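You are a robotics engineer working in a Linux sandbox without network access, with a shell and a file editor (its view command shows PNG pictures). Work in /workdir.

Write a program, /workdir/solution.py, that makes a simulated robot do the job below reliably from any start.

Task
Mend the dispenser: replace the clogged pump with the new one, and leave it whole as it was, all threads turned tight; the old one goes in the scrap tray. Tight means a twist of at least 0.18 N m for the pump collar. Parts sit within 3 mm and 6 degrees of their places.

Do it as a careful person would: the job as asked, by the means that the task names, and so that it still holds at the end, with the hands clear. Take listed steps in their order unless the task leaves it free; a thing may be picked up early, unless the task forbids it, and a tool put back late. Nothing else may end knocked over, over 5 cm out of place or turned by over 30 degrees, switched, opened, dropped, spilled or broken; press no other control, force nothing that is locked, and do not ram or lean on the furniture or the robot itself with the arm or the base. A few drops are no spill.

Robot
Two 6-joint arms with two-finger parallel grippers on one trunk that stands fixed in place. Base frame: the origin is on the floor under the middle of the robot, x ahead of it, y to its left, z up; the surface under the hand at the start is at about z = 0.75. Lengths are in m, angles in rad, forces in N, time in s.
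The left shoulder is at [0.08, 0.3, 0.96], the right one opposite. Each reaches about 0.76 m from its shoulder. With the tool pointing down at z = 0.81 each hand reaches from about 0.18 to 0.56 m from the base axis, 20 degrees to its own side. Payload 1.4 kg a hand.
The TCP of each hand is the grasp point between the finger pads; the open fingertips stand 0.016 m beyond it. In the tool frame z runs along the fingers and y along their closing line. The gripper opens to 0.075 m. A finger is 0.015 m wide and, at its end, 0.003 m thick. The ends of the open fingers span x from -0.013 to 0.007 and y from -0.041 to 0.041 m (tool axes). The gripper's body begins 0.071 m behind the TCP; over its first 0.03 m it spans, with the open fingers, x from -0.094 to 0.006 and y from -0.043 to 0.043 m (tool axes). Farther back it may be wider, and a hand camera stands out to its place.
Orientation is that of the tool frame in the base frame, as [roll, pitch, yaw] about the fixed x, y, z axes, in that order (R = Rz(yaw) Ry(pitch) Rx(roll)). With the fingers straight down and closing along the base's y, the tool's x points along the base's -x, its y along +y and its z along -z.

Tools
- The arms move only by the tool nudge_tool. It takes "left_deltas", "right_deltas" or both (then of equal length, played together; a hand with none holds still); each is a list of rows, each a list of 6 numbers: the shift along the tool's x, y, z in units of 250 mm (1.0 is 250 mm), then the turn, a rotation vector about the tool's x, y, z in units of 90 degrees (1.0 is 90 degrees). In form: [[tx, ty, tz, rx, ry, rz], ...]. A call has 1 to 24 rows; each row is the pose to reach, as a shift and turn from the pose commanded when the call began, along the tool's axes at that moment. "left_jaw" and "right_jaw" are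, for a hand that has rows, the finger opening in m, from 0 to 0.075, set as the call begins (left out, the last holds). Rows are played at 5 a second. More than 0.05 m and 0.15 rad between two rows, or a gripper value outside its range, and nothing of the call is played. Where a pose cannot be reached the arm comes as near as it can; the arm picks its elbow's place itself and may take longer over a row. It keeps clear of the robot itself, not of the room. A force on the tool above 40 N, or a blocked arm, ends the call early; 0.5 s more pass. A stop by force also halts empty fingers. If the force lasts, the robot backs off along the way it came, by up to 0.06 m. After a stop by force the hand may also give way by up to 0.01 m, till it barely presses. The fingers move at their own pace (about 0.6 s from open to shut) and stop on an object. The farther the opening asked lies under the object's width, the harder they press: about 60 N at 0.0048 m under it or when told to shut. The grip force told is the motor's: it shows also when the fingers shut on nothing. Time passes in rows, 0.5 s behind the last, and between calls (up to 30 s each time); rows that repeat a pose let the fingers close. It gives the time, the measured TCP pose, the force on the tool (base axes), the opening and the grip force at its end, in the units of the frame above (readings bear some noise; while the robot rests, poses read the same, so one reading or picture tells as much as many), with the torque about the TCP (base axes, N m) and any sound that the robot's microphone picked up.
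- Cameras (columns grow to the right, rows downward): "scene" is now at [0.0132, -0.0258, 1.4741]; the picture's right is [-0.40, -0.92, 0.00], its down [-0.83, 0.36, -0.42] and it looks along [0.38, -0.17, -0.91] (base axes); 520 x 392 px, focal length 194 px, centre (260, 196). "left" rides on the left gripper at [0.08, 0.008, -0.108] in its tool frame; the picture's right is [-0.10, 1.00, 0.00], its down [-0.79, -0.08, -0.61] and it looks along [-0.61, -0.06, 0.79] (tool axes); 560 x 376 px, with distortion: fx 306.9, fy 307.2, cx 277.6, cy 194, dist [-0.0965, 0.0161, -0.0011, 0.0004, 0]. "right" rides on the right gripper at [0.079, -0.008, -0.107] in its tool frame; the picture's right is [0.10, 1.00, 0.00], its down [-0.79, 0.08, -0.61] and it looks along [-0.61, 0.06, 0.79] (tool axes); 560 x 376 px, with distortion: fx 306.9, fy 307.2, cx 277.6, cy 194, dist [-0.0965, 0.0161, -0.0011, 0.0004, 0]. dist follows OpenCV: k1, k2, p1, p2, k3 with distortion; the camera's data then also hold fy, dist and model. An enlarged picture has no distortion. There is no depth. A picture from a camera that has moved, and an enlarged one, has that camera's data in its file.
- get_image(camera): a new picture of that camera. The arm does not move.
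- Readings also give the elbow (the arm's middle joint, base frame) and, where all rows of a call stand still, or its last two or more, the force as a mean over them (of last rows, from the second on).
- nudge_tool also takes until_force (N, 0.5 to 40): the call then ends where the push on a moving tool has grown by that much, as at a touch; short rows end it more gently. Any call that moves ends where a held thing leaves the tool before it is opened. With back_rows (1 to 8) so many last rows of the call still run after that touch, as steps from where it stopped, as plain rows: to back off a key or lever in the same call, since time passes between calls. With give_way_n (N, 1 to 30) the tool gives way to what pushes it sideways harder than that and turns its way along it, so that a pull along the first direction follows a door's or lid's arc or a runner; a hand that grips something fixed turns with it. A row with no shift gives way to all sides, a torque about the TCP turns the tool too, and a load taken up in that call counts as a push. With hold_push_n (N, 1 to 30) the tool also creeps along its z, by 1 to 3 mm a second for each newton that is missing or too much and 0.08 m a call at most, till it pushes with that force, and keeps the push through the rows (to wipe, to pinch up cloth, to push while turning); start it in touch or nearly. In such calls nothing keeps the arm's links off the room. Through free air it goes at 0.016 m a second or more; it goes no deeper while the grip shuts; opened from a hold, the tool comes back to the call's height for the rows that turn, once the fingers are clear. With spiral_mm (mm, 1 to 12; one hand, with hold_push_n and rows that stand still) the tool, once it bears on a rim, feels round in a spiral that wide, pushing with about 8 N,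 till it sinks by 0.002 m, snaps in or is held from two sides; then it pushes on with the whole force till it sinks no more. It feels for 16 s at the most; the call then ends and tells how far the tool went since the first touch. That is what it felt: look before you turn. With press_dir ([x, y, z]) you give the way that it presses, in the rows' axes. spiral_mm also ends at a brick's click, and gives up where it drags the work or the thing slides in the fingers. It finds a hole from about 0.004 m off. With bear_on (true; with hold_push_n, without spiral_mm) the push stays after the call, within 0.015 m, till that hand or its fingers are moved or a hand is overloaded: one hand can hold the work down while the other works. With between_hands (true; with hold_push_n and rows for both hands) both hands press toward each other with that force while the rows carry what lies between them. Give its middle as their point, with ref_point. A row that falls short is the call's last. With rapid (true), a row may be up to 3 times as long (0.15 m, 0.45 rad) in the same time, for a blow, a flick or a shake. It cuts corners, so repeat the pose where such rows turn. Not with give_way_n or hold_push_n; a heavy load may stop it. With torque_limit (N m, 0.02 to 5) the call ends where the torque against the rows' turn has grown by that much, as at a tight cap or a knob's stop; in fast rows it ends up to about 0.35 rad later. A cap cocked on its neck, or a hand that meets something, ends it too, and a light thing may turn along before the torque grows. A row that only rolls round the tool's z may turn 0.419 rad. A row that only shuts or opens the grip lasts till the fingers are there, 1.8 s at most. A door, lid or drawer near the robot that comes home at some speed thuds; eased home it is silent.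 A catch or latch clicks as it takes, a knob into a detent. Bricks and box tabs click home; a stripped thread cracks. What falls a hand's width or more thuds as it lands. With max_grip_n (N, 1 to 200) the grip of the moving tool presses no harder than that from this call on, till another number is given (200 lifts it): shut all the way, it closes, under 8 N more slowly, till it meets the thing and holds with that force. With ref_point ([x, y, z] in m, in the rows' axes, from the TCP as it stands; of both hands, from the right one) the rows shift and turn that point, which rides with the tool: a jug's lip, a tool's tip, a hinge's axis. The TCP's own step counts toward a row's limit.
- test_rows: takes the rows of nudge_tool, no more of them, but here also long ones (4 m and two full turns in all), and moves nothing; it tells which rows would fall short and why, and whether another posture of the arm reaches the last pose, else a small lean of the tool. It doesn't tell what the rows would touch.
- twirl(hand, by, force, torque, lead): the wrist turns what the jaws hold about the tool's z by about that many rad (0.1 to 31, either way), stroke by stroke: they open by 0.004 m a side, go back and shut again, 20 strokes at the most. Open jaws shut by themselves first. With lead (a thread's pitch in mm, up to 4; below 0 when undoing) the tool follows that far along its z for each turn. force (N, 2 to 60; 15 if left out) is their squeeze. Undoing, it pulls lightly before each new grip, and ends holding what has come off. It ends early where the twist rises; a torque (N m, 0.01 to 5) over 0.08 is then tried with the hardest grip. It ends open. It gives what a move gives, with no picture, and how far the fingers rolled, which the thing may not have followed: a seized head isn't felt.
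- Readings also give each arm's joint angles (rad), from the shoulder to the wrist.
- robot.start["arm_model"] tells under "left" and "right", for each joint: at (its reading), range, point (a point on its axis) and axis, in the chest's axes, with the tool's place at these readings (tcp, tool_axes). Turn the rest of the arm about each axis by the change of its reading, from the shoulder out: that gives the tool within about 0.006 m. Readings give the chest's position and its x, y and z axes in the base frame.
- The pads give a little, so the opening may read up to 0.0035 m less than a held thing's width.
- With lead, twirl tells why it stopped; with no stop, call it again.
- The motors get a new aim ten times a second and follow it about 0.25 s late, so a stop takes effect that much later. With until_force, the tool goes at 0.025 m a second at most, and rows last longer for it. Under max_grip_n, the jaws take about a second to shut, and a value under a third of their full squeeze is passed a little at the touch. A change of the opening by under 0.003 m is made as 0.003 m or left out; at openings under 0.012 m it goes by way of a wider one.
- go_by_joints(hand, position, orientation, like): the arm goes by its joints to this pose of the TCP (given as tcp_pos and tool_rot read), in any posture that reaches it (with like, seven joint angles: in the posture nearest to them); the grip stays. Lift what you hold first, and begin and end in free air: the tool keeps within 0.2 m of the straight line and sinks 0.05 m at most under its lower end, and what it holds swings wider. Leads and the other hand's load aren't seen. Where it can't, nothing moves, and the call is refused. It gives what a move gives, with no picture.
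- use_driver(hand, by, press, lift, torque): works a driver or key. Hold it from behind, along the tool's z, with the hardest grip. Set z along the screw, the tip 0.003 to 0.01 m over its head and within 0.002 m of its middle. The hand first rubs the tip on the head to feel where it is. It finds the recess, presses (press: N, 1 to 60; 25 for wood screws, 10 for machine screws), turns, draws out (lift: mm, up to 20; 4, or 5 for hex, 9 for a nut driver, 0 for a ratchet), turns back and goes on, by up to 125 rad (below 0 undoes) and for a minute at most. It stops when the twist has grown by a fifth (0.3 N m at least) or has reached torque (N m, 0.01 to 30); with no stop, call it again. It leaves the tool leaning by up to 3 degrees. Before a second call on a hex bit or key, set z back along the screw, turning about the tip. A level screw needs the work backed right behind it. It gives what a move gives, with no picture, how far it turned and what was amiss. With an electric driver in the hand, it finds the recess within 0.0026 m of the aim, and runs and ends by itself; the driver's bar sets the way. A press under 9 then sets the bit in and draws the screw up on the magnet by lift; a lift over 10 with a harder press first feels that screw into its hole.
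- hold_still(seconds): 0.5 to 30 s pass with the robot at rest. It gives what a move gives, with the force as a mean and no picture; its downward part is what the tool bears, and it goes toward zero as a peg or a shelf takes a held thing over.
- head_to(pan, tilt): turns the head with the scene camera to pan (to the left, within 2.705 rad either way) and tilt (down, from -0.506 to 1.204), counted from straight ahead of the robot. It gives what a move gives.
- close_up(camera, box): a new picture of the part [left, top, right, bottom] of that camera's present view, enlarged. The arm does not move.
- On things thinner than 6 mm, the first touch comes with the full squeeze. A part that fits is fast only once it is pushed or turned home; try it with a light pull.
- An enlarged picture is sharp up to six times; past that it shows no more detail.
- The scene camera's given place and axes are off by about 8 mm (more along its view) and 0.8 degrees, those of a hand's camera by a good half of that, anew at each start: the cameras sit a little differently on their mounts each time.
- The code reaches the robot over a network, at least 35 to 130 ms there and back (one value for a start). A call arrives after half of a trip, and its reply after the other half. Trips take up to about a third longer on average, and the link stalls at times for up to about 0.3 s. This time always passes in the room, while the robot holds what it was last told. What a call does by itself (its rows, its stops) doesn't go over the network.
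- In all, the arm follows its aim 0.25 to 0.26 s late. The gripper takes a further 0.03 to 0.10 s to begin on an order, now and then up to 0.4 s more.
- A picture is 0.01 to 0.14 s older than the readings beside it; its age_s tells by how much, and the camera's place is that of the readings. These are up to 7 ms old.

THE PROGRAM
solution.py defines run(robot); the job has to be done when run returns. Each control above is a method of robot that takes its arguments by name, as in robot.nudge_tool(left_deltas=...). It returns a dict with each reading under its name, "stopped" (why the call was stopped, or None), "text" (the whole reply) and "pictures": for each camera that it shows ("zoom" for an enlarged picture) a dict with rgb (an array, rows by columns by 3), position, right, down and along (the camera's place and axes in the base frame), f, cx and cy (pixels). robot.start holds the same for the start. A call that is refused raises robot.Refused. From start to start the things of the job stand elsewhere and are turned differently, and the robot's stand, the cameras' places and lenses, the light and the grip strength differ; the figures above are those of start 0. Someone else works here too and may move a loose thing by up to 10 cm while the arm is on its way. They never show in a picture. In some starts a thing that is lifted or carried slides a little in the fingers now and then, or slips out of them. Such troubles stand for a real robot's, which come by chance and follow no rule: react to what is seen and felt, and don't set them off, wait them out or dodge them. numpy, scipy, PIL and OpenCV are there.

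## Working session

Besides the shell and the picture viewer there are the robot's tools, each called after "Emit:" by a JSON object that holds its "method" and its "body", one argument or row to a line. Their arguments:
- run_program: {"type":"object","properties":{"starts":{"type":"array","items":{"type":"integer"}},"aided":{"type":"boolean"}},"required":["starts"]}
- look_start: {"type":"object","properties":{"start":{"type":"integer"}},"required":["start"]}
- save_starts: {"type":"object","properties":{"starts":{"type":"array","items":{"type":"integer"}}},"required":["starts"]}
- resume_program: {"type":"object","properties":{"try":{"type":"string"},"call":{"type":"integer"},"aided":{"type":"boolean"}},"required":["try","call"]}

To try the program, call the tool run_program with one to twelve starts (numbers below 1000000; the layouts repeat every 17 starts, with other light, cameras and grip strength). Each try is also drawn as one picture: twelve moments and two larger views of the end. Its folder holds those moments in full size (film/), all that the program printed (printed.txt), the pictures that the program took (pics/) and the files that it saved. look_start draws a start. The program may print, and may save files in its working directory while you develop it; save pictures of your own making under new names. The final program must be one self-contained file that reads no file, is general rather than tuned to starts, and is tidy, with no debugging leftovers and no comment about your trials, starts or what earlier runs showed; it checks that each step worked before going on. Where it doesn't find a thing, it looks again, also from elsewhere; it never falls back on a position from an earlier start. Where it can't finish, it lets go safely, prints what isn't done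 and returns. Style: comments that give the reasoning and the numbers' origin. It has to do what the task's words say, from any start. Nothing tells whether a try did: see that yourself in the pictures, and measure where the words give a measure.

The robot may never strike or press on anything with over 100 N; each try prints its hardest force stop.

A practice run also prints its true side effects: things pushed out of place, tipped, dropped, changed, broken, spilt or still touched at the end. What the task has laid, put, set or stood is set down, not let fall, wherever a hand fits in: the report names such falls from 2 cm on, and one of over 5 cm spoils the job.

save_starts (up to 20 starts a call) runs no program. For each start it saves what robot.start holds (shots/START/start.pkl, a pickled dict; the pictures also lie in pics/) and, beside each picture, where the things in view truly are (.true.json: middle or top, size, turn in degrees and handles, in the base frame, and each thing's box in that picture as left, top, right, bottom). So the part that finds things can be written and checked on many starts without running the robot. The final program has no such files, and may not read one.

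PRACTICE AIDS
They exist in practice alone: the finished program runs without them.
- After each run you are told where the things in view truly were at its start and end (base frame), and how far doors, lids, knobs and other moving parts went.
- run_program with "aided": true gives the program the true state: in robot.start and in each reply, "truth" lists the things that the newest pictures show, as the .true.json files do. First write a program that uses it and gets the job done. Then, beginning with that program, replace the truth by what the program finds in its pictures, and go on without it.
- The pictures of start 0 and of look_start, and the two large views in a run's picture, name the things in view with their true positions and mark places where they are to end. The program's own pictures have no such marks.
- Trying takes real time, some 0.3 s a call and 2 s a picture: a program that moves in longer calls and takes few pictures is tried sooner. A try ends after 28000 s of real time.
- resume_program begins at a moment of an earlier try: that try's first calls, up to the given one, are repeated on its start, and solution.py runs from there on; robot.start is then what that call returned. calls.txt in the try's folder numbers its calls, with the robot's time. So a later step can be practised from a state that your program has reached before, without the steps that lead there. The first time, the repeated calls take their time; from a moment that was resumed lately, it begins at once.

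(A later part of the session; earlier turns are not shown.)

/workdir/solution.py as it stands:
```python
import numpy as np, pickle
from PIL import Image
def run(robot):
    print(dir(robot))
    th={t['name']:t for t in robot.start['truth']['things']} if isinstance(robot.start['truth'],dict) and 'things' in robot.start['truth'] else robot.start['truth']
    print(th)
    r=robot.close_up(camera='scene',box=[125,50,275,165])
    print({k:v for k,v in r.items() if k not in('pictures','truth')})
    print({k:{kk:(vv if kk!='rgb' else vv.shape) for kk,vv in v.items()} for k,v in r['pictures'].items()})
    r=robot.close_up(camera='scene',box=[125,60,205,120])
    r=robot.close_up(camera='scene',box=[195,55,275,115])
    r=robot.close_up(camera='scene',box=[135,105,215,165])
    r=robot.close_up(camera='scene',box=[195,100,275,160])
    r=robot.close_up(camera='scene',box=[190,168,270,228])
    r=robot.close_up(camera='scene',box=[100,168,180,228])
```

Emit:
{"method": "run_program", "body": {
  "starts": [1],
  "aided": true
}}

```text
start 1: the program ran to its end; ended at 1 s after 7 calls; force stops 0; side effects: none; picture: runs/002_start1/film.png
truly, at the start (base frame, m): hand wash dispenser middle [0.407, 0.029, 0.81], turned -51.0 degrees; new pump middle [0.49, 0.33, 0.826], turned -56.0 degrees; pump head middle [0.404, 0.027, 0.904], turned -51.0 degrees; pump collar middle [0.407, 0.029, 0.867], turned -51.0 degrees; dust cover middle [0.407, 0.029, 0.884], turned -51.0 degrees; disp scrap top [0.433, -0.36, 0.754], turned -69.0 degrees; scrap tray middle [0.433, -0.36, 0.759], turned -69.0 degrees; green spares tray middle [0.49, 0.33, 0.793], turned -56.0 degrees; crumpled wet wipe middle [0.694, -0.226, 0.762], its own corners [[0.628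, -0.187, 0.778], [0.66, -0.263, 0.753], [0.73, -0.28, 0.77], [0.719, -0.183, 0.753]], 54% lying open; fresh wet wipe middle [0.74, -0.341, 0.76], its own corners [[0.664, -0.322, 0.76], [0.665, -0.36, 0.76], [0.815, -0.36, 0.76], [0.814, -0.322, 0.76]], 65% lying open; pack of wet wipes middle [0.74, -0.342, 0.759]; plastic basket middle [0.773, -0.293, 0.788], turned -90.0 degrees; leaflet middle [0.75, 0.085, 0.883], turned -85.0 degrees; folded wet wipe middle [0.808, -0.22, 0.755], its own corners [[0.775, -0.182, 0.753], [0.774, -0.182, 0.753], [0.775, -0.183, 0.754], [0.776, -0.182, 0.754]], 27% lying open; dish cloth middle [0.643, -0.642, 0.751], its own corners [[0.548, -0.543, 0.751], [0.543, -0.731, 0.751], [0.731, -0.738, 0.751], [0.737, -0.55, 0.751]], 100% lying open
truly, at the end (base frame, m): hand wash dispenser middle [0.407, 0.029, 0.81], turned -51.0 degrees; new pump middle [0.49, 0.33, 0.826], turned -56.0 degrees; pump head middle [0.404, 0.027, 0.904], turned -51.0 degrees; pump collar middle [0.407, 0.029, 0.867], turned -51.0 degrees; dust cover middle [0.407, 0.029, 0.884], turned -51.0 degrees; disp scrap top [0.433, -0.36, 0.754], turned -69.0 degrees; scrap tray middle [0.433, -0.36, 0.759], turned -69.0 degrees; green spares tray middle [0.49, 0.33, 0.793], turned -56.0 degrees; crumpled wet wipe middle [0.694, -0.226, 0.762], its own corners [[0.628, -0.187, 0.778], [0.66, -0.263, 0.753], [0.73, -0.28, 0.77], [0.719, -0.183, 0.753]], 54% lying open; fresh wet wipe middle [0.74, -0.341, 0.76], its own corners [[0.664, -0.322, 0.76], [0.665, -0.36, 0.76], [0.815, -0.36, 0.76], [0.814, -0.322, 0.76]], 65% lying open; pack of wet wipes middle [0.74, -0.342, 0.759]; plastic basket middle [0.773, -0.293, 0.788], turned -90.0 degrees; leaflet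 middle [0.75, 0.085, 0.883], turned -85.0 degrees; folded wet wipe middle [0.808, -0.22, 0.755], its own corners [[0.775, -0.182, 0.753], [0.774, -0.182, 0.753], [0.775, -0.183, 0.754], [0.776, -0.182, 0.754]], 27% lying open; dish cloth middle [0.643, -0.642, 0.751], its own corners [[0.548, -0.543, 0.751], [0.543, -0.731, 0.751], [0.731, -0.738, 0.751], [0.737, -0.55, 0.751]], 100% lying open
, {'name': 'disp scrap', 'top': [0.433, -0.36, 0.754], 'size': [0.184, 0.114], 'yaw': -69.0}, {'name': 'scrap tray', 'centre': [0.433, -0.36, 0.759], 'size': [0.19, 0.12, 0.018], 'yaw': -69.0, 'tilt': 0, 'foot_top_z': [0.75, 0.768]}, {'name': 'green spares tray', 'centre': [0.49, 0.33, 0.793], 'size': [0.11, 0.11, 0.086], 'yaw': -56.0, 'tilt': 0, 'foot_top_z': [0.75, 0.836]}, {'name': 'crumpled wet wipe', 'centre': [0.694, -0.226, 0.762], 'corners': [[0.751, -0.199, 0.753], [0.628, -0.187, 0.778], [0.636, -0.256, 0.76], [0.754, -0.267, 0.769]], 'top_z': 0.778, 'own_corners': [[0.628, -0.187, 0.778], [0.66, -0.263, 0.753], [0.73, -0.28, 0.77], [0.719, -0.183, 0.753]], 'lies_open': 0.54}, {'name': 'fresh wet wipe', 'centre': [0.74, -0.341, 0.76], 'corners': [[0.815, -0.388, 0.759], [0.814, -0.294, 0.759], [0.664, -0.294, 0.759], [0.665, -0.388, 0.759]], 'top_z': 0.76, 'own_corners': [[0.664, -0.322, 0.76], [0.665, -0.36, 0.76], [0.815, -0.36, 0.76], [0.814, -0.322, 0.76]], 'lies_open': 0.65}, {'name': 'pack of wet wipes', 'centre': [0.74, -0.342, 0.759], 'corners': [[0.85, -0.407, 0.76], [0.85, -0.275, 0.76], [0.629, -0.275, 0.76], [0.629, -0.408, 0.76]], 'top_z': 0.768}, {'name': 'plastic basket', 'centre': [0.773, -0.293, 0.788], 'size': [0.264, 0.351, 0.077], 'yaw': -90.0, 'tilt': 0, 'foot_top_z': [0.75, 0.827]}, {'name': 'leaflet', 'centre': [0.75, 0.085, 0.883], 'size': [0.42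, 0.193, 0.265], 'yaw': -85.0, 'tilt': 0, 'foot_top_z': [0.75, 1.015]}, {'name': 'folded wet wipe', 'centre': [0.808, -0.22, 0.755], 'corners': [[0.849, -0.187, 0.757], [0.774, -0.182, 0.753], [0.77, -0.257, 0.753], [0.844, -0.262, 0.756]], 'top_z': 0.761, 'own_corners': [[0.775, -0.182, 0.753], [0.774, -0.182, 0.753], [0.775, -0.183, 0.754], [0.776, -0.182, 0.754]], 'lies_open': 0.27}, {'name': 'dish cloth', 'centre': [0.643, -0.642, 0.751], 'corners': [[0.737, -0.55, 0.751], [0.548, -0.543, 0.751], [0.543, -0.731, 0.751], [0.731, -0.738, 0.751]], 'top_z': 0.752, 'own_corners': [[0.548, -0.543, 0.751], [0.543, -0.731, 0.751], [0.731, -0.738, 0.751], [0.737, -0.55, 0.751]], 'lies_open': 1.0}]
{'stopped': None, 'text': '3.41 times; it has an f, cx and cy of its own', '3.41 times; it has an f, cx and cy of its own': ''}
{'zoom': {'position': array([ 0.0258, -0.0082,  1.4809]), 'right': array([-0.1122, -0.9937,  0.    ]), 'down': array([-0.8577,  0.0968, -0.505 ]), 'along': array([ 0.5018, -0.0566, -0.8631]), 'f': 866.4, 'cx': 464.5, 'cy': 497.7, 'age_s': 0.137, 'rgb': (392, 520, 3)}}
```

```bash
cd /workdir; ls -R runs/002_start1; cat runs/002_start1/calls.txt; head -c 600 runs/002_start1/printed.txt; cat > mont.py <<'EOF'
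import sys
from PIL import Image, ImageDraw
def mont(files,out,cols=3,scale=1.0):
    ims=[Image.open(f).convert('RGB') for f in files]
    ims=[i.resize((int(i.width*scale),int(i.height*scale)),Image.LANCZOS) for i in ims]
    w=max(i.width for i in ims);h=max(i.height for i in ims)
    rows=(len(ims)+cols-1)//cols
    W=Image.new('RGB',(w*cols,h*rows))
    d=ImageDraw.Draw(W)
    for k,i in enumerate(ims):
        W.paste(i,(w*(k%cols),h*(k//cols)))
        d.text((w*(k%cols)+3,h*(k//cols)+3),'/'.join(files[k].split('/')[-3::2]),fill=(255,255,0))
    W.save(out)
if __name__=='__main__':
    mont(sys.argv[4:],sys.argv[1],int(sys.argv[2]),float(sys.argv[3]))
EOF
python3 mont.py m.png 3 1.25 $(ls runs/002_start1/pics/*zoom*.png | tail -6)
```

```text
runs/002_start1:
calls.txt
film
film.png
pics
printed.txt
solution.py

runs/002_start1/film:
00_0s.png
01_0s.png
02_0s.png
03_0s.png
04_0s.png
05_0s.png
06_1s.png
07_1s.png
08_1s.png
09_1s.png
10_1s.png
11_1s.png

runs/002_start1/pics:
000_left.json
000_left.png
000_right.json
000_right.png
000_scene.json
000_scene.png
001_zoom.json
001_zoom.png
002_zoom.json
002_zoom.png
003_zoom.json
003_zoom.png
004_zoom.json
004_zoom.png
005_zoom.json
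005_zoom.png
006_zoom.json
006_zoom.png
007_zoom.json
007_zoom.png
1 0.1 s close_up
2 0.1 s close_up
3 0.2 s close_up
4 0.3 s close_up
5 0.3 s close_up
6 0.4 s close_up
7 0.5 s close_up
['Refused', '__class__', '__delattr__', '__dict__', '__dir__', '__doc__', '__eq__', '__firstlineno__', '__format__', '__ge__', '__getattr__', '__getattribute__', '__getstate__', '__gt__', '__hash__', '__init__', '__init_subclass__', '__le__', '__lt__', '__module__', '__ne__', '__new__', '__reduce__', '__reduce_ex__', '__repr__', '__setattr__', '__sizeof__', '__static_attributes__', '__str__', '__subclasshook__', '__weakref__', '_answer', '_n', 'start']
[{'name': 'hand wash dispenser', 'centre': [0.407, 0.029, 0.81], 'size': [0.058, 0.058, 0.121], 'yaw': -51.0, 'tilt': 0, 'foot_top_z': [0.75, 0
```

View /workdir/m.png

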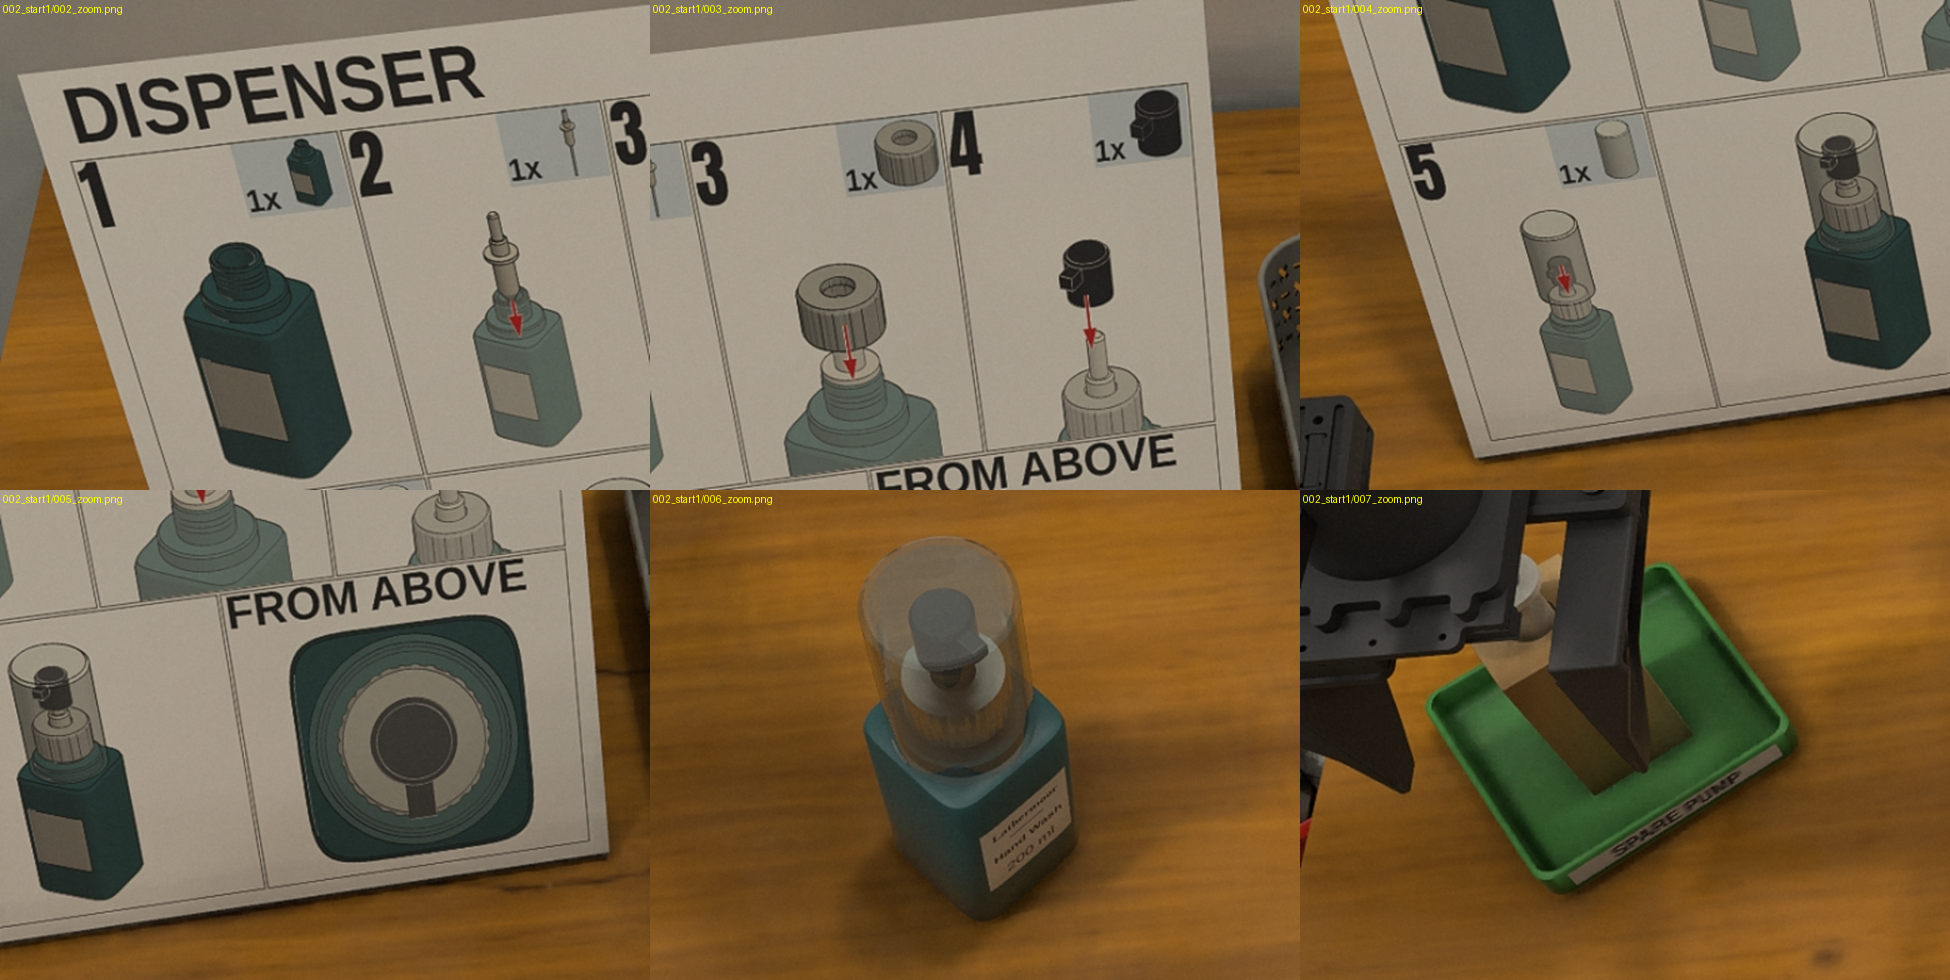

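```bash
cd /workdir; mkdir -p dev
cat > dev/kin.py <<'EOF'
import numpy as np
from scipy.spatial.transform import Rotation as Rot
def rotv(v): return Rot.from_rotvec(np.asarray(v,float)).as_matrix()
def logr(R): return Rot.from_matrix(R).as_rotvec()
def rpy(a): return Rot.from_euler('xyz',a).as_matrix()
def Rz(a): return rotv([0,0,a])
def Ry(a): return rotv([0,a,0])
DOWN=np.diag([-1.,1,-1])
def tool(heading,lean=0.,roll=0.):
    """fingers down, leaning by `lean` toward heading; camera on the side opposite to heading"""
    return Rz(heading)@Ry(-lean)@DOWN@Rz(roll)
class Kin:
    def __init__(s,m,chest):
        k=[0,1,3,4,5,6]
        s.at=np.array(m['at'])[k]; s.rng=np.array(m['range'])[k]
        s.pt=np.array(m['point'])[k]+chest; s.ax=np.array(m['axis'])[k]
        s.ax/=np.linalg.norm(s.ax,axis=1)[:,None]
        s.p=np.array(m['tcp'])+chest
        u,_,vt=np.linalg.svd(np.array(m['tool_axes']).T); s.R=u@vt
    def fk(s,q,full=False):
        R=np.eye(3);t=np.zeros(3);P=[];A=[]
        for i in range(6):
            P.append(R@s.pt[i]+t);A.append(R@s.ax[i])
            Ri=rotv(s.ax[i]*(q[i]-s.at[i])); t=t+R@(s.pt[i]-Ri@s.pt[i]); R=R@Ri
        p=R@s.p+t
        if full: return p,R@s.R,np.array(P),np.array(A)
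        return p,R@s.R
    def ik(s,p,R,q0=None):
        q=np.array(s.at if q0 is None else q0,float)
        for it in range(80):
            pp,RR,P,A=s.fk(q,True)
            e=np.r_[p-pp,0.2*logr(R@RR.T)]
            if np.linalg.norm(e)<1e-5: break
            J=np.vstack([np.cross(A,pp-P).T,0.2*A.T])
            dq=np.linalg.solve(J.T@J+1e-4*np.eye(6),J.T@e)
            dq*=min(1,0.4/np.abs(dq).max())
            q=np.clip(q+dq,s.rng[:,0],s.rng[:,1])
        return q,np.linalg.norm(e)
EOF
cat > dev/reach.py <<'EOF'
import pickle
from kin import *
d=pickle.load(open('../shots/0/start.pkl','rb'))
K=Kin(d['arm_model']['left'],np.array(d['chest position']))
print(K.fk(K.at),d['left_tcp_pos'])
for lean in [0,10,20,30,45,70]:
  for roll in ([0,60,90,110] if lean==0 else [0]):
    print('lean',lean,'roll',roll)
    for z in [0.765,0.82,0.87,0.92,0.96,1.0,1.03]:
        ok=[]
        for r in np.arange(0.1,0.8,0.01):
            q,e=K.ik(np.array([0.06+r,0.3,z]),tool(0,np.radians(lean),np.radians(roll)))
            if e<1e-3: ok.append(r)
        print('  z',z,(round(min(ok),2),round(max(ok),2)) if ok else None,end='')
    print()
EOF
cd dev; python3 reach.py
```

```text
(array([0.3985, 0.3006, 0.8842]), array([[-0.99999442,  0.00259608,  0.00210478],
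       [ 0.00260385,  0.99998978,  0.00369722],
       [-0.00209516,  0.00370268, -0.99999095]])) [0.3987, 0.3006, 0.8842]
lean 0 roll 0
  z 0.765 (np.float64(0.1), np.float64(0.49))  z 0.82 (np.float64(0.1), np.float64(0.48))  z 0.87 (np.float64(0.1), np.float64(0.46))  z 0.92 (np.float64(0.1), np.float64(0.44))  z 0.96 (np.float64(0.1), np.float64(0.4))  z 1.0 (np.float64(0.1), np.float64(0.35))  z 1.03 (np.float64(0.17), np.float64(0.27))
lean 0 roll 60
  z 0.765 (np.float64(0.1), np.float64(0.51))  z 0.82 (np.float64(0.1), np.float64(0.5))  z 0.87 (np.float64(0.1), np.float64(0.48))  z 0.92 (np.float64(0.1), np.float64(0.46))  z 0.96 (np.float64(0.1), np.float64(0.42))  z 1.0 (np.float64(0.11), np.float64(0.37))  z 1.03 (np.float64(0.19), np.float64(0.29))
lean 0 roll 90
  z 0.765 (np.float64(0.1), np.float64(0.53))  z 0.82 (np.float64(0.1), np.float64(0.52))  z 0.87 (np.float64(0.1), np.float64(0.5))  z 0.92 (np.float64(0.1), np.float64(0.48))  z 0.96 (np.float64(0.1), np.float64(0.44))  z 1.0 (np.float64(0.13), np.float64(0.39))  z 1.03 (np.float64(0.21), np.float64(0.31))
lean 0 roll 110
  z 0.765 (np.float64(0.1), np.float64(0.54))  z 0.82 (np.float64(0.1), np.float64(0.54))  z 0.87 (np.float64(0.1), np.float64(0.52))  z 0.92 (np.float64(0.1), np.float64(0.49))  z 0.96 (np.float64(0.1), np.float64(0.46))  z 1.0 (np.float64(0.15), np.float64(0.41))  z 1.03 (np.float64(0.23), np.float64(0.33))
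lean 10 roll 0
  z 0.765 (np.float64(0.1), np.float64(0.53))  z 0.82 (np.float64(0.1), np.float64(0.52))  z 0.87 (np.float64(0.1), np.float64(0.51))  z 0.92 (np.float64(0.1), np.float64(0.49))  z 0.96 (np.float64(0.1), np.float64(0.46))  z 1.0 (np.float64(0.1), np.float64(0.43))  z 1.03 (np.float64(0.11), np.float64(0.39))
lean 20 roll 0
  z 0.765 (np.float64(0.14), np.float64(0.57))  z 0.82 (np.float64(0.1), np.float64(0.56))  z 0.87 (np.float64(0.1), np.float64(0.55))  z 0.92 (np.float64(0.1), np.float64(0.53))  z 0.96 (np.float64(0.1), np.float64(0.51))  z 1.0 (np.float64(0.1), np.float64(0.49))  z 1.03 (np.float64(0.1), np.float64(0.47))
lean 30 roll 0
  z 0.765 (np.float64(0.18), np.float64(0.61))  z 0.82 (np.float64(0.1), np.float64(0.61))  z 0.87 (np.float64(0.1), np.float64(0.6))  z 0.92 (np.float64(0.1), np.float64(0.58))  z 0.96 (np.float64(0.1), np.float64(0.56))  z 1.0 (np.float64(0.1), np.float64(0.54))  z 1.03 (np.float64(0.1), np.float64(0.52))
lean 45 roll 0
  z 0.765 (np.float64(0.25), np.float64(0.67))  z 0.82 (np.float64(0.22), np.float64(0.67))  z 0.87 (np.float64(0.13), np.float64(0.66))  z 0.92 (np.float64(0.1), np.float64(0.65))  z 0.96 (np.float64(0.1), np.float64(0.63))  z 1.0 (np.float64(0.1), np.float64(0.61))  z 1.03 (np.float64(0.1), np.float64(0.59))
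lean 70 roll 0
  z 0.765 (np.float64(0.41), np.float64(0.74))  z 0.82 (np.float64(0.34), np.float64(0.74))  z 0.87 (np.float64(0.31), np.float64(0.74))  z 0.92 (np.float64(0.21), np.float64(0.74))  z 0.96 (np.float64(0.2), np.float64(0.73))  z 1.0 (np.float64(0.17), np.float64(0.72))  z 1.03 (np.float64(0.14), np.float64(0.71))
```

```bash
cd /workdir; cat > dev/e1.py <<'EOF'
import time,pickle
def run(robot):
    r=robot.start
    def show(r,tag):
        print(tag,r['t'],r['left_tcp_pos'],r['left_tool_rot'],r['left_contact_force'],r['left_moment'],r['left_joint angles'],r['stopped'])
    show(r,'start')
    t=time.time()
    r=robot.nudge_tool(left_deltas=[[0,0,-0.1,0,0,0],[0,0,-0.2,0,0,0]])
    print(time.time()-t, list(r.keys()), type(r['pictures']), list(r['pictures'].keys())); print(r['text'])
    show(r,'up50')
    for i in range(8):
        t=time.time()
        r=robot.nudge_tool(left_deltas=[[0,0.004,0,0,0,0]]); show(r,'y+1 %.1f'%(time.time()-t))
    for i in range(8):
        r=robot.nudge_tool(left_deltas=[[0,-0.008,0,0,0,0]]); show(r,'y-2')
    for i in range(8):
        r=robot.nudge_tool(left_deltas=[[0,0,0.008,0,0,0]]); show(r,'z+2')
    for i in range(8):
        r=robot.nudge_tool(left_deltas=[[0.008,0,0,0,0,0]]); show(r,'x+2')
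    for i in range(8):
        r=robot.nudge_tool(left_deltas=[[-0.008,0,0,0,0,0]]); show(r,'x-2')
    r=robot.hold_still(seconds=3); show(r,'still'); print(r['text'])
    r=robot.test_rows(left_deltas=[[-1,0,0,0,0,0]]); print(r)
EOF
cat dev/kin.py dev/e1.py > solution.py
```

```text
(no output)
```

Emit:
{"method": "run_program", "body": {
  "starts": [1]
}}

```text
start 1: the program ran to its end; ended at 36 s after 43 calls; force stops 0; side effects: none; picture: runs/003_start1/film.png
truly, at the start (base frame, m): hand wash dispenser middle [0.407, 0.029, 0.81], turned -51.0 degrees; new pump middle [0.49, 0.33, 0.826], turned -56.0 degrees; pump head middle [0.404, 0.027, 0.904], turned -51.0 degrees; pump collar middle [0.407, 0.029, 0.867], turned -51.0 degrees; dust cover middle [0.407, 0.029, 0.884], turned -51.0 degrees; disp scrap top [0.433, -0.36, 0.754], turned -69.0 degrees; scrap tray middle [0.433, -0.36, 0.759], turned -69.0 degrees; green spares tray middle [0.49, 0.33, 0.793], turned -56.0 degrees; crumpled wet wipe middle [0.694, -0.226, 0.762], its own corners [[0.628, -0.187, 0.778], [0.66, -0.263, 0.753], [0.73, -0.28, 0.77], [0.719, -0.183, 0.753]], 54% lying open; fresh wet wipe middle [0.74, -0.341, 0.76], its own corners [[0.664, -0.322, 0.76], [0.665, -0.36, 0.76], [0.815, -0.36, 0.76], [0.814, -0.322, 0.76]], 65% lying open; pack of wet wipes middle [0.74, -0.342, 0.759]; plastic basket middle [0.773, -0.293, 0.788], turned -90.0 degrees; leaflet middle [0.75, 0.085, 0.883], turned -85.0 degrees; folded wet wipe middle [0.808, -0.22, 0.755], its own corners [[0.775, -0.182, 0.753], [0.774, -0.182, 0.753], [0.775, -0.183, 0.754], [0.776, -0.182, 0.754]], 27% lying open; dish cloth middle [0.643, -0.642, 0.751], its own corners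 [[0.548, -0.543, 0.751], [0.543, -0.731, 0.751], [0.731, -0.738, 0.751], [0.737, -0.55, 0.751]], 100% lying open
truly, at the end (base frame, m): hand wash dispenser middle [0.407, 0.029, 0.81], turned -51.0 degrees; new pump middle [0.49, 0.33, 0.826], turned -56.0 degrees; pump head middle [0.404, 0.027, 0.904], turned -51.0 degrees; pump collar middle [0.407, 0.029, 0.867], turned -51.0 degrees; dust cover middle [0.407, 0.029, 0.884], turned -51.0 degrees; disp scrap top [0.433, -0.36, 0.754], turned -69.0 degrees; scrap tray middle [0.433, -0.36, 0.759], turned -69.0 degrees; green spares tray middle [0.49, 0.33, 0.793], turned -56.0 degrees; crumpled wet wipe middle [0.694, -0.226, 0.762], its own corners [[0.628, -0.187, 0.778], [0.66, -0.263, 0.753], [0.73, -0.28, 0.77], [0.719, -0.183, 0.753]], 54% lying open; fresh wet wipe middle [0.74, -0.341, 0.76], its own corners [[0.664, -0.322, 0.76], [0.665, -0.36, 0.76], [0.815, -0.36, 0.76], [0.814, -0.322, 0.76]], 65% lying open; pack of wet wipes middle [0.74, -0.342, 0.759]; plastic basket middle [0.773, -0.293, 0.788], turned -90.0 degrees; leaflet middle [0.75, 0.085, 0.883], turned -85.0 degrees; folded wet wipe middle [0.808, -0.22, 0.755], its own corners [[0.775, -0.182, 0.753], [0.774, -0.182, 0.753], [0.775, -0.183, 0.754], [0.776, -0.182, 0.754]], 27% lying open; dish cloth middle [0.643, -0.642, 0.751], its own corners [[0.548, -0.543, 0.751], [0.543, -0.731, 0.751], [0.731, -0.738, 0.751], [0.737, -0.55, 0.751]], 100% lying open
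ne
x-2 26.7 [0.3819, 0.2937, 0.929] [3.134, -0.011, 3.138] [-2.0, -0.9, 0.5] [-0.03, -0.01, 0.02] [0.021, 0.384, 0.0, 1.569, 1.199, 1.578, 0.016] None
x-2 27.5 [0.3837, 0.2919, 0.9302] [3.134, -0.005, 3.133] [-4.3, 0.0, -1.6] [-0.01, -0.06, 0.04] [0.026, 0.386, 0.0, 1.562, 1.199, 1.578, 0.017] None
x-2 28.3 [0.3858, 0.2926, 0.9299] [3.134, -0.003, 3.135] [-1.2, 0.0, 0.3] [-0.01, 0.0, -0.01] [0.024, 0.393, 0.0, 1.553, 1.199, 1.578, 0.017] None
x-2 29.1 [0.388, 0.2923, 0.9295] [3.134, -0.003, 3.135] [-0.7, 0.4, 0.0] [-0.01, 0.02, -0.01] [0.024, 0.4, 0.0, 1.545, 1.201, 1.578, 0.017] None
x-2 29.8 [0.3906, 0.2921, 0.9301] [3.135, 0.0, 3.135] [-0.3, 0.4, -0.2] [-0.01, -0.03, -0.01] [0.024, 0.407, 0.0, 1.531, 1.204, 1.578, 0.017] None
x-2 30.7 [0.3935, 0.2922, 0.9294] [3.135, 0.0, 3.135] [-1.2, -0.3, -0.5] [-0.02, -0.04, 0.01] [0.024, 0.419, 0.0, 1.517, 1.206, 1.578, 0.017] None
x-2 31.5 [0.3958, 0.292, 0.9295] [3.135, 0.0, 3.135] [-1.9, 0.3, 0.1] [0.04, 0.05, -0.01] [0.024, 0.428, 0.0, 1.506, 1.208, 1.578, 0.017] None
x-2 32.3 [0.3978, 0.2918, 0.9293] [3.135, 0.0, 3.135] [-1.3, 0.6, 0.7] [0.01, 0.04, 0.02] [0.024, 0.435, 0.0, 1.494, 1.213, 1.578, 0.017] None
still 35.8 [0.3978, 0.292, 0.9296] [3.135, 0.002, 3.135] [-0.6, -0.7, 0.4] [-0.04, -0.01, 0.02] [0.024, 0.435, 0.0, 1.494, 1.213, 1.578, 0.017] None
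t: 35.8
left_tcp_pos: [0.3978, 0.292, 0.9296]
left_tool_rot: [3.135, 0.002, 3.135]
left_contact_force: [-0.6, -0.7, 0.4]
left_mean force: [-1.03, 0.12, -0.26]
left_moment: [-0.04, -0.01, 0.02]
left_width: 0.075
left_grip_force: 0.0
left_joint angles: [0.024, 0.435, 0.0, 1.494, 1.213, 1.578, 0.017]
left_elbow: [0.1909, 0.297, 1.2]
right_tcp_pos: [0.3993, -0.3006, 0.8834]
right_tool_rot: [-3.135, 0.005, -3.136]
right_contact_force: [0.0, 0.6, 0.1]
right_mean force: [-0.12, -0.1, 0.0]
right_moment: [0.0, 0.02, -0.02]
right_width: 0.075
right_grip_force: 0.1
right_joint angles: [0.002, 0.473, 0.0, 1.623, 1.04, 1.578, -0.003]
right_elbow: [0.1999, -0.3001, 1.195]
chest position: [0.0, 0.0001, 0.96]
chest axes: [[1.0, 0.0, 0.0], [0.0, 1.0, 0.0], [0.0, 0.0, 1.0]]
head pan, tilt: [-0.112, 1.042]
{'stopped': None, 'text': 'left hand would fall short: row 1 (row 1: joint 4 at its end (1 is at the shoulder); short by 0.153 m and 0.0 rad; no clear posture reaches the last pose from here)', 'left hand would fall short': 'row 1 (row 1: joint 4 at its end (1 is at the shoulder); short by 0.153 m and 0.0 rad; no clear posture reaches the last pose from here)', 'pictures': {}}
```

```bash
cd /workdir; head -c 7000 runs/003_start1/printed.txt; ls runs/003_start1/pics | wc -l
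```

```text
start 0.0 [0.3976, 0.3002, 0.8956] [3.135, -0.003, 3.135] [0.2, -1.0, 0.1] [-0.02, 0.01, -0.01] [0.003, 0.463, 0.0, 1.592, 1.091, 1.578, -0.003] None
0.4268229007720947 ['stopped', 'text', 't', 'left_tcp_pos', 'left_tool_rot', 'left_contact_force', 'left_moment', 'left_width', 'left_grip_force', 'left_joint angles', 'left_elbow', 'right_tcp_pos', 'right_tool_rot', 'right_contact_force', 'right_moment', 'right_width', 'right_grip_force', 'right_joint angles', 'right_elbow', "left joints allow a turn about the tool's z of", 'chest position', 'chest axes', 'head pan, tilt', 'pictures'] <class 'dict'> []
t: 1.0
left_tcp_pos: [0.3973, 0.2997, 0.9429]
left_tool_rot: [3.135, -0.008, 3.135]
left_contact_force: [-2.0, -0.4, -0.9]
left_moment: [0.0, -0.06, -0.02]
left_width: 0.075
left_grip_force: 0.1
left_joint angles: [0.005, 0.436, 0.0, 1.442, 1.272, 1.578, -0.002]
left_elbow: [0.1909, 0.2992, 1.1992]
right_tcp_pos: [0.3993, -0.3006, 0.8834]
right_tool_rot: [-3.135, 0.005, -3.136]
right_contact_force: [0.3, -0.8, 0.4]
right_moment: [-0.01, -0.04, 0.01]
right_width: 0.075
right_grip_force: 0.1
right_joint angles: [0.002, 0.473, 0.0, 1.623, 1.04, 1.578, -0.003]
right_elbow: [0.1999, -0.3001, 1.195]
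left joints allow a turn about the tool's z of: [2.094, -2.094]
chest position: [0.0, 0.0001, 0.96]
chest axes: [[1.0, 0.0, 0.0], [0.0, 1.0, 0.0], [0.0, 0.0, 1.0]]
head pan, tilt: [-0.112, 1.042]
up50 1.0 [0.3973, 0.2997, 0.9429] [3.135, -0.008, 3.135] [-2.0, -0.4, -0.9] [0.0, -0.06, -0.02] [0.005, 0.436, 0.0, 1.442, 1.272, 1.578, -0.002] None
y+1 0.3 1.7 [0.3972, 0.3004, 0.943] [3.135, -0.005, 3.137] [0.6, 0.5, 0.4] [-0.01, -0.03, 0.01] [0.003, 0.435, 0.0, 1.442, 1.271, 1.578, -0.003] None
y+1 0.3 2.5 [0.3974, 0.3007, 0.943] [3.135, -0.005, 3.137] [-0.5, -0.1, 0.1] [-0.02, -0.04, 0.01] [0.002, 0.435, 0.0, 1.442, 1.271, 1.578, -0.003] None
y+1 0.4 3.5 [0.3967, 0.3008, 0.9433] [3.135, -0.007, 3.136] [0.2, 0.8, -0.1] [-0.01, -0.05, 0.0] [0.002, 0.433, 0.0, 1.442, 1.274, 1.578, -0.003] None
y+1 0.3 4.2 [0.3969, 0.302, 0.9434] [3.135, -0.007, 3.138] [0.0, 0.0, 0.3] [0.04, 0.0, 0.0] [-0.002, 0.435, 0.0, 1.442, 1.272, 1.578, -0.005] None
y+1 0.3 5.0 [0.397, 0.303, 0.9433] [3.135, -0.007, 3.138] [-0.9, -0.1, -0.2] [-0.02, 0.01, 0.03] [-0.003, 0.435, 0.0, 1.442, 1.274, 1.578, -0.007] None
y+1 0.3 5.8 [0.3969, 0.304, 0.9432] [3.135, -0.007, 3.138] [1.1, -0.3, 0.6] [0.04, 0.01, -0.01] [-0.007, 0.435, 0.0, 1.442, 1.274, 1.578, -0.01] None
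y+1 0.5 6.5 [0.3969, 0.305, 0.9435] [3.135, -0.007, 3.138] [-0.1, -1.3, -0.1] [0.02, 0.02, 0.04] [-0.01, 0.435, 0.0, 1.442, 1.274, 1.578, -0.014] None
y+1 0.3 7.3 [0.3967, 0.3062, 0.9434] [3.135, -0.007, 3.138] [2.6, -0.1, -0.1] [-0.01, 0.0, 0.05] [-0.012, 0.433, 0.0, 1.442, 1.274, 1.578, -0.017] None
y-2 8.1 [0.3969, 0.305, 0.9434] [3.135, -0.007, 3.135] [-2.2, 0.0, -0.6] [-0.01, -0.05, -0.01] [-0.009, 0.435, 0.0, 1.442, 1.274, 1.578, -0.016] None
y-2 8.9 [0.3969, 0.3045, 0.9434] [3.135, -0.007, 3.135] [-0.2, 0.4, -0.4] [-0.02, -0.02, -0.05] [-0.007, 0.433, 0.0, 1.442, 1.274, 1.578, -0.014] None
y-2 9.6 [0.3971, 0.303, 0.9432] [3.135, -0.007, 3.135] [0.3, -0.3, -0.8] [-0.04, -0.01, -0.02] [-0.003, 0.433, 0.0, 1.442, 1.274, 1.578, -0.012] None
y-2 10.4 [0.3974, 0.3009, 0.944] [3.135, -0.005, 3.134] [-1.1, -0.3, -0.6] [-0.04, -0.01, -0.02] [0.002, 0.435, 0.0, 1.44, 1.274, 1.578, -0.007] None
y-2 11.2 [0.3972, 0.2991, 0.9438] [3.135, -0.005, 3.134] [-0.2, 1.3, -0.1] [-0.02, 0.0, -0.05] [0.007, 0.433, 0.0, 1.44, 1.274, 1.578, -0.002] None
y-2 12.0 [0.3975, 0.2971, 0.9437] [3.135, -0.005, 3.133] [-1.8, 0.7, -1.2] [0.02, -0.01, -0.05] [0.012, 0.433, 0.0, 1.44, 1.274, 1.578, 0.003] None
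y-2 12.7 [0.3981, 0.2944, 0.9448] [3.135, -0.002, 3.133] [2.7, 0.4, 1.0] [0.0, 0.01, -0.05] [0.019, 0.433, 0.0, 1.436, 1.274, 1.578, 0.01] None
y-2 13.5 [0.3977, 0.2934, 0.9444] [3.135, -0.004, 3.133] [0.3, 0.4, 0.0] [0.01, 0.01, 0.01] [0.021, 0.433, 0.0, 1.436, 1.274, 1.578, 0.012] None
z+2 14.3 [0.3977, 0.2934, 0.9443] [3.135, -0.004, 3.133] [-0.1, 0.2, -0.8] [-0.01, -0.03, 0.0] [0.021, 0.433, 0.0, 1.436, 1.274, 1.578, 0.012] None
z+2 15.1 [0.3975, 0.2935, 0.9431] [3.135, -0.004, 3.133] [0.9, -0.4, 0.3] [0.01, 0.06, -0.03] [0.021, 0.433, 0.0, 1.443, 1.269, 1.578, 0.012] None
z+2 15.8 [0.3974, 0.2934, 0.941] [3.135, -0.005, 3.133] [-0.5, 0.4, 0.2] [0.01, 0.04, -0.03] [0.021, 0.433, 0.0, 1.45, 1.262, 1.578, 0.012] None
z+2 16.6 [0.3966, 0.2925, 0.939] [3.135, -0.005, 3.133] [0.3, 0.6, 0.7] [0.0, 0.05, -0.02] [0.024, 0.433, 0.0, 1.461, 1.255, 1.578, 0.016] None
z+2 17.4 [0.3972, 0.2925, 0.9378] [3.135, -0.003, 3.133] [0.4, -0.1, 0.6] [-0.01, 0.0, -0.01] [0.024, 0.433, 0.0, 1.464, 1.248, 1.578, 0.016] None
z+2 18.2 [0.3969, 0.2925, 0.9359] [3.135, -0.005, 3.133] [-0.6, -0.2, -0.7] [-0.04, 0.04, -0.01] [0.024, 0.433, 0.0, 1.471, 1.241, 1.578, 0.016] None
z+2 18.9 [0.3975, 0.2925, 0.9335] [3.135, 0.0, 3.133] [0.0, 0.8, 0.8] [0.03, 0.01, -0.01] [0.024, 0.433, 0.0, 1.482, 1.229, 1.578, 0.016] None
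z+2 19.7 [0.3972, 0.2925, 0.9319] [3.135, 0.0, 3.133] [0.3, -0.7, -0.1] [0.0, 0.04, -0.02] [0.024, 0.433, 0.0, 1.487, 1.222, 1.578, 0.016] None
x+2 20.5 [0.3955, 0.2927, 0.93] [3.135, -0.005, 3.133] [3.1, -0.4, 0.3] [-0.02, 0.0, -0.01] [0.024, 0.431, 0.0, 1.497, 1.218, 1.578, 0.016] None
x+2 21.3 [0.3936, 0.2923, 0.9289] [3.135, -0.01, 3.133] [4.9, 0.6, 0.4] [0.01, 0.07, -0.08] [0.024, 0.429, 0.0, 1.506, 1.215, 1.578, 0.016] None
x+2 22.0 [0.3909, 0.2928, 0.9282] [3.135, -0.012, 3.133] [1.1, 0.2, -0.3] [0.02, -0.01, -0.03] [0.024, 0.421, 0.0, 1.522, 1.211, 1.578, 0.016] None
x+2 22.8 [0.3889, 0.2929, 0.9282] [3.135, -0.012, 3.133] [1.6, -0.2, 0.1] [0.0, 0.0, 0.01] [0.024, 0.414, 0.0, 1.532, 1.208, 1.578, 0.016] None
x+2 23.6 [0.3872, 0.2926, 0.9277] [3.135, -0.012, 3.133] [1.8, -0.1, 0.2] [0.0, 0.0, -0.01] [0.024, 0.405, 0.0, 1.545, 1.203, 1.578, 0.016] None
x+2 24.4 [0.3862, 0.2917, 0.9282] [3.135, -0.01, 3.133] [3.8, 0.5, 1.2] [-0.01, 0.05, -0.07] [0.026, 0.4, 0.0, 1.55, 1.201, 1.578, 0.017] None
x+2 25.2 [0.3841, 0.2929, 0.9282] [3.135, -0.01, 3.135] [3.0, -0.2, 0.9] [-0.01, 0.01, -0.01] [0.023, 0.393, 0.0, 1.562, 1.197, 1.578, 0.017] None
x+2 25.9 [0.3819, 0.2929, 0.9292] [3.135, -0.01, 3.135] [1.4, 0.5, 0.6] [0.0, 0.0, -0.04] [0.023, 0.382, 0.0, 1.571, 1.197, 1.578, 0.017] None
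x-2 26.7 [0.3819, 0.2937, 0.929] [3.134, -0.011, 3.138] [-2.0, -0.9, 0.5] [-0.03, -0.01, 0.02] [0.021, 0.384, 0.0, 1.569, 1.199, 1.578, 0.016] None
x-2 27.5 [0.3837, 0.2919, 0.9302] [3.134, -0.005, 3.133] [-4.3, 0.0, -1.6] [-0.01, -0.06, 0.04] [0.026, 0.386, 0.0, 1.562, 1.199, 1.578, 0.017] None
x-2 28.3 [0.3858, 0.2926, 0.9299] [3.134, -0.003, 3.135] [-1.2, 0.0, 0.3] [-0.01, 0.0, -0.01] [0.024, 0.393, 0.0, 1.553, 1.199, 1.578, 0.017] None
x-2 29.1 [0.388, 0.2923, 0.9295] [3.134, -0.003, 3.135] [-0.7, 0.4, 0.0] [-0.01, 0.02, -0.01] [0.024, 0.4, 0.0, 1.545, 1.201, 1.578, 0.017] None
x-2 29.8 [0.3906, 0.2921, 0.9301] [3.135, 0.0, 3.135] [-0.3, 0.4, -0.2] [-0.01, -0.03, -0.01] [0.024, 0.407, 0.0, 1.531, 1.204, 1.578, 0.6
```

View /workdir/runs/003_start1/film.png

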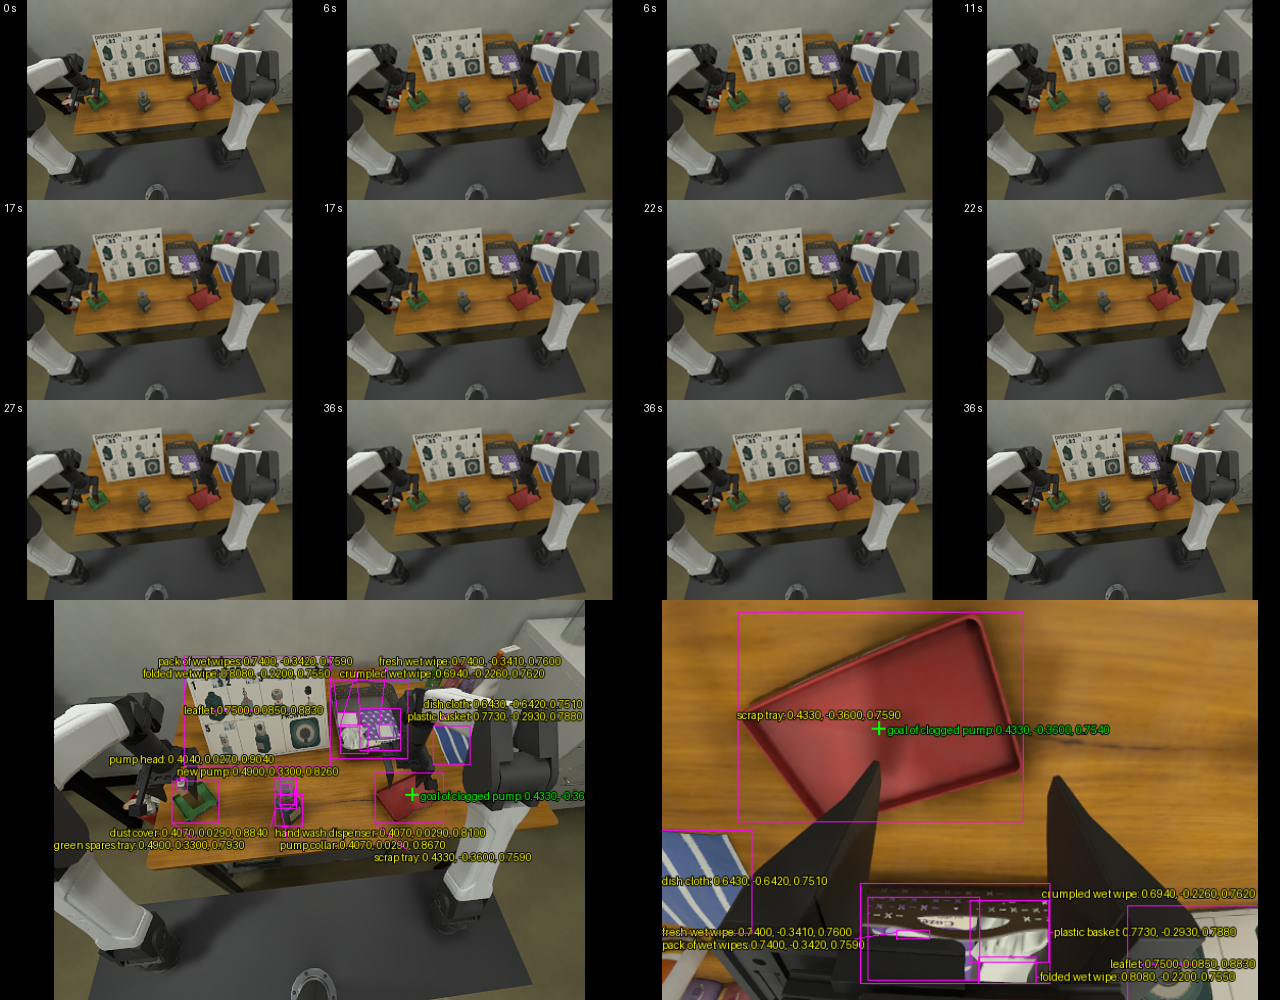

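```bash
cd /workdir; cat > dev/base.py <<'EOF'
import pickle,time
class Bot:
    def __init__(s,robot):
        s.robot=robot; s.r=robot.start; s.truth={}; s.n=0; s.log=[]
        s.note(robot.start)
        s.kin={h:Kin(robot.start['arm_model'][h],np.array([0,0,0.96])) for h in('left','right')} if 'arm_model' in robot.start else None
    def note(s,r):
        if 'left_tcp_pos' in r: s.r=r
        for t in r.get('truth',[]) or []: s.truth[t['name']]=t
    def call(s,name,**kw):
        r=getattr(s.robot,name)(**kw); s.n+=1; s.note(r); return r
    def pose(s,h): return np.array(s.r[h+'_tcp_pos']),rpy(s.r[h+'_tool_rot'])
    def q(s,h): return np.array(s.r[h+'_joint angles'])[[0,1,3,4,5,6]]
    def rows(s,h,p,R,step=0.03,astep=0.12):
        p0,R0=s.pose(h); d=R0.T@(p-p0); w=logr(R0.T@R)
        n=int(max(1,np.ceil(np.linalg.norm(d)/step),np.ceil(np.linalg.norm(w)/astep)))
        return [list(np.r_[d*k/n/0.25,w*k/n/(np.pi/2)]) for k in range(1,n+1)]
    def go(s,h,p,R=None,step=0.03,jaw=None,**kw):
        p=np.asarray(p,float)
        if R is None: R=s.pose(h)[1]
        if jaw is not None: kw[h+'_jaw']=jaw
        while True:
            rows=s.rows(h,p,R,step)
            r=s.call('nudge_tool',**{h+'_deltas':rows[:24]},**kw)
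            if len(rows)<=24 or r['stopped']: return r
    def settle(s,h,p,R=None,tol=0.001,n=4,**kw):
        p=np.asarray(p,float)
        if R is None: R=s.pose(h)[1]
        for i in range(n):
            r=s.go(h,p,R,**kw)
            p0,R0=s.pose(h)
            if r['stopped'] or (np.linalg.norm(p0-p)<tol and np.linalg.norm(logr(R0.T@R))<0.012): break
        return r
    def jaw(s,h,w,**kw):
        return s.call('nudge_tool',**{h+'_deltas':[[0]*6],h+'_jaw':w},**kw)
    def pic(s,cam,box=None,tag=''):
        r=s.call('get_image',camera=cam) if box is None else s.call('close_up',camera=cam,box=[int(v) for v in box])
        p=dict(r['pictures'][cam if box is None else 'zoom'])
        s.log.append(dict(tag=tag,n=s.n,cam=cam,box=box,pic=p,r={k:v for k,v in s.r.items() if k not in('pictures','truth','arm_model')},truth=dict(s.truth)))
        return p
    def save(s): pickle.dump(s.log,open('log.pkl','wb'))
    def show(s,h,tag=''):
        r=s.r
        extra=[l for l in r['text'].split('\n') if not any(l.startswith(k) for k in('t:','left_','right_','chest','head pan','left joints','right joints'))]
        print(s.n,tag,'t',r['t'],h[0],r[h+'_tcp_pos'],r[h+'_tool_rot'],'F',r[h+'_contact_force'],'M',r[h+'_moment'],'w',r[h+'_width'],r[h+'_grip_force'],extra)
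    def tr(s,*names):
        s.call('get_image',camera='scene')
        for n in names or ['hand wash dispenser','dust cover','pump head','pump collar','clogged pump','new pump']:
            t=s.truth.get(n)
            if t: print('    ',n,t['centre'],t['yaw'],t['tilt'],t['foot_top_z'],'' if any(x['name']==n for x in s.robot_truth()) else '(old)')
    def robot_truth(s): return s.last_truth
    _note=note
    def note(s,r):
        s._note(r)
        if r.get('truth'): s.last_truth=r['truth']
def project(pic,P):
    d=np.asarray(P)-pic['position']; x,y,z=d@pic['right'],d@pic['down'],d@pic['along']
    x,y=x/z,y/z
    if 'dist' in pic:
        k1,k2,p1,p2,k3=pic['dist']; r2=x*x+y*y; g=1+k1*r2+k2*r2*r2+k3*r2**3
        x,y=x*g+2*p1*x*y+p2*(r2+2*x*x),y*g+p1*(r2+2*y*y)+2*p2*x*y
    return np.stack([pic['cx']+pic['f']*x,pic['cy']+pic.get('fy',pic['f'])*y],-1)
def vec(a,l=1.): return l*np.array([np.cos(a),np.sin(a),0])
EOF
cat > dev/e2.py <<'EOF'
def run(robot):
    b=Bot(robot); D=np.radians
    t=b.truth['hand wash dispenser']; c=np.array(t['centre']); c[2]=0; yaw=D(t['yaw'])
    Z=np.array([0,0,1.])
    b.pic('scene',[120,130,300,265],'table'); b.pic('scene',[220,130,400,265],'table')
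    hl=np.arctan2(c[1]-0.3,c[0]-0.06)
    b.go('left',[0.36,0.3,0.97],tool(0,D(10)))
    for back,z,lean,roll in [(0.1,0.97,20,0),(0.06,0.97,10,0),(0.06,0.96,0,0),(0.06,0.96,0,50),(0.06,0.96,0,-50),(0.1,0.96,40,0),(0.0,0.96,10,0)]:
        b.settle('left',c-vec(hl,back)+z*Z,tool(hl,D(lean),D(roll)),n=2); b.show('left')
        b.pic('left',None,'L')
    b.pic('left',[140,60,420,248],'L')
    b.pic('scene',None); 
    b.go('left',[0.33,0.28,0.97],tool(0,D(10)))
    hr=np.arctan2(c[1]+0.3,c[0]-0.06); hr=yaw+np.round((hr-yaw)/(np.pi/2))*np.pi/2
    b.go('right',[0.36,-0.2,0.92],tool(D(20),D(30)))
    for back,z,lean in [(0.1,0.90,45),(0.1,0.87,70),(0.07,0.835,70),(0.015,0.83,70)]:
        b.settle('right',c-vec(hr,back)+z*Z,tool(hr,D(lean)),n=2); b.show('right')
        b.pic('right',None,'R')
    b.pic('scene',None)
    b.settle('left',[0.33,0.18,0.93],tool(D(-70),D(45)),n=1); b.pic('left')
    b.save()
EOF
cat dev/kin.py dev/base.py dev/e2.py > solution.py
```

```text
(no output)
```

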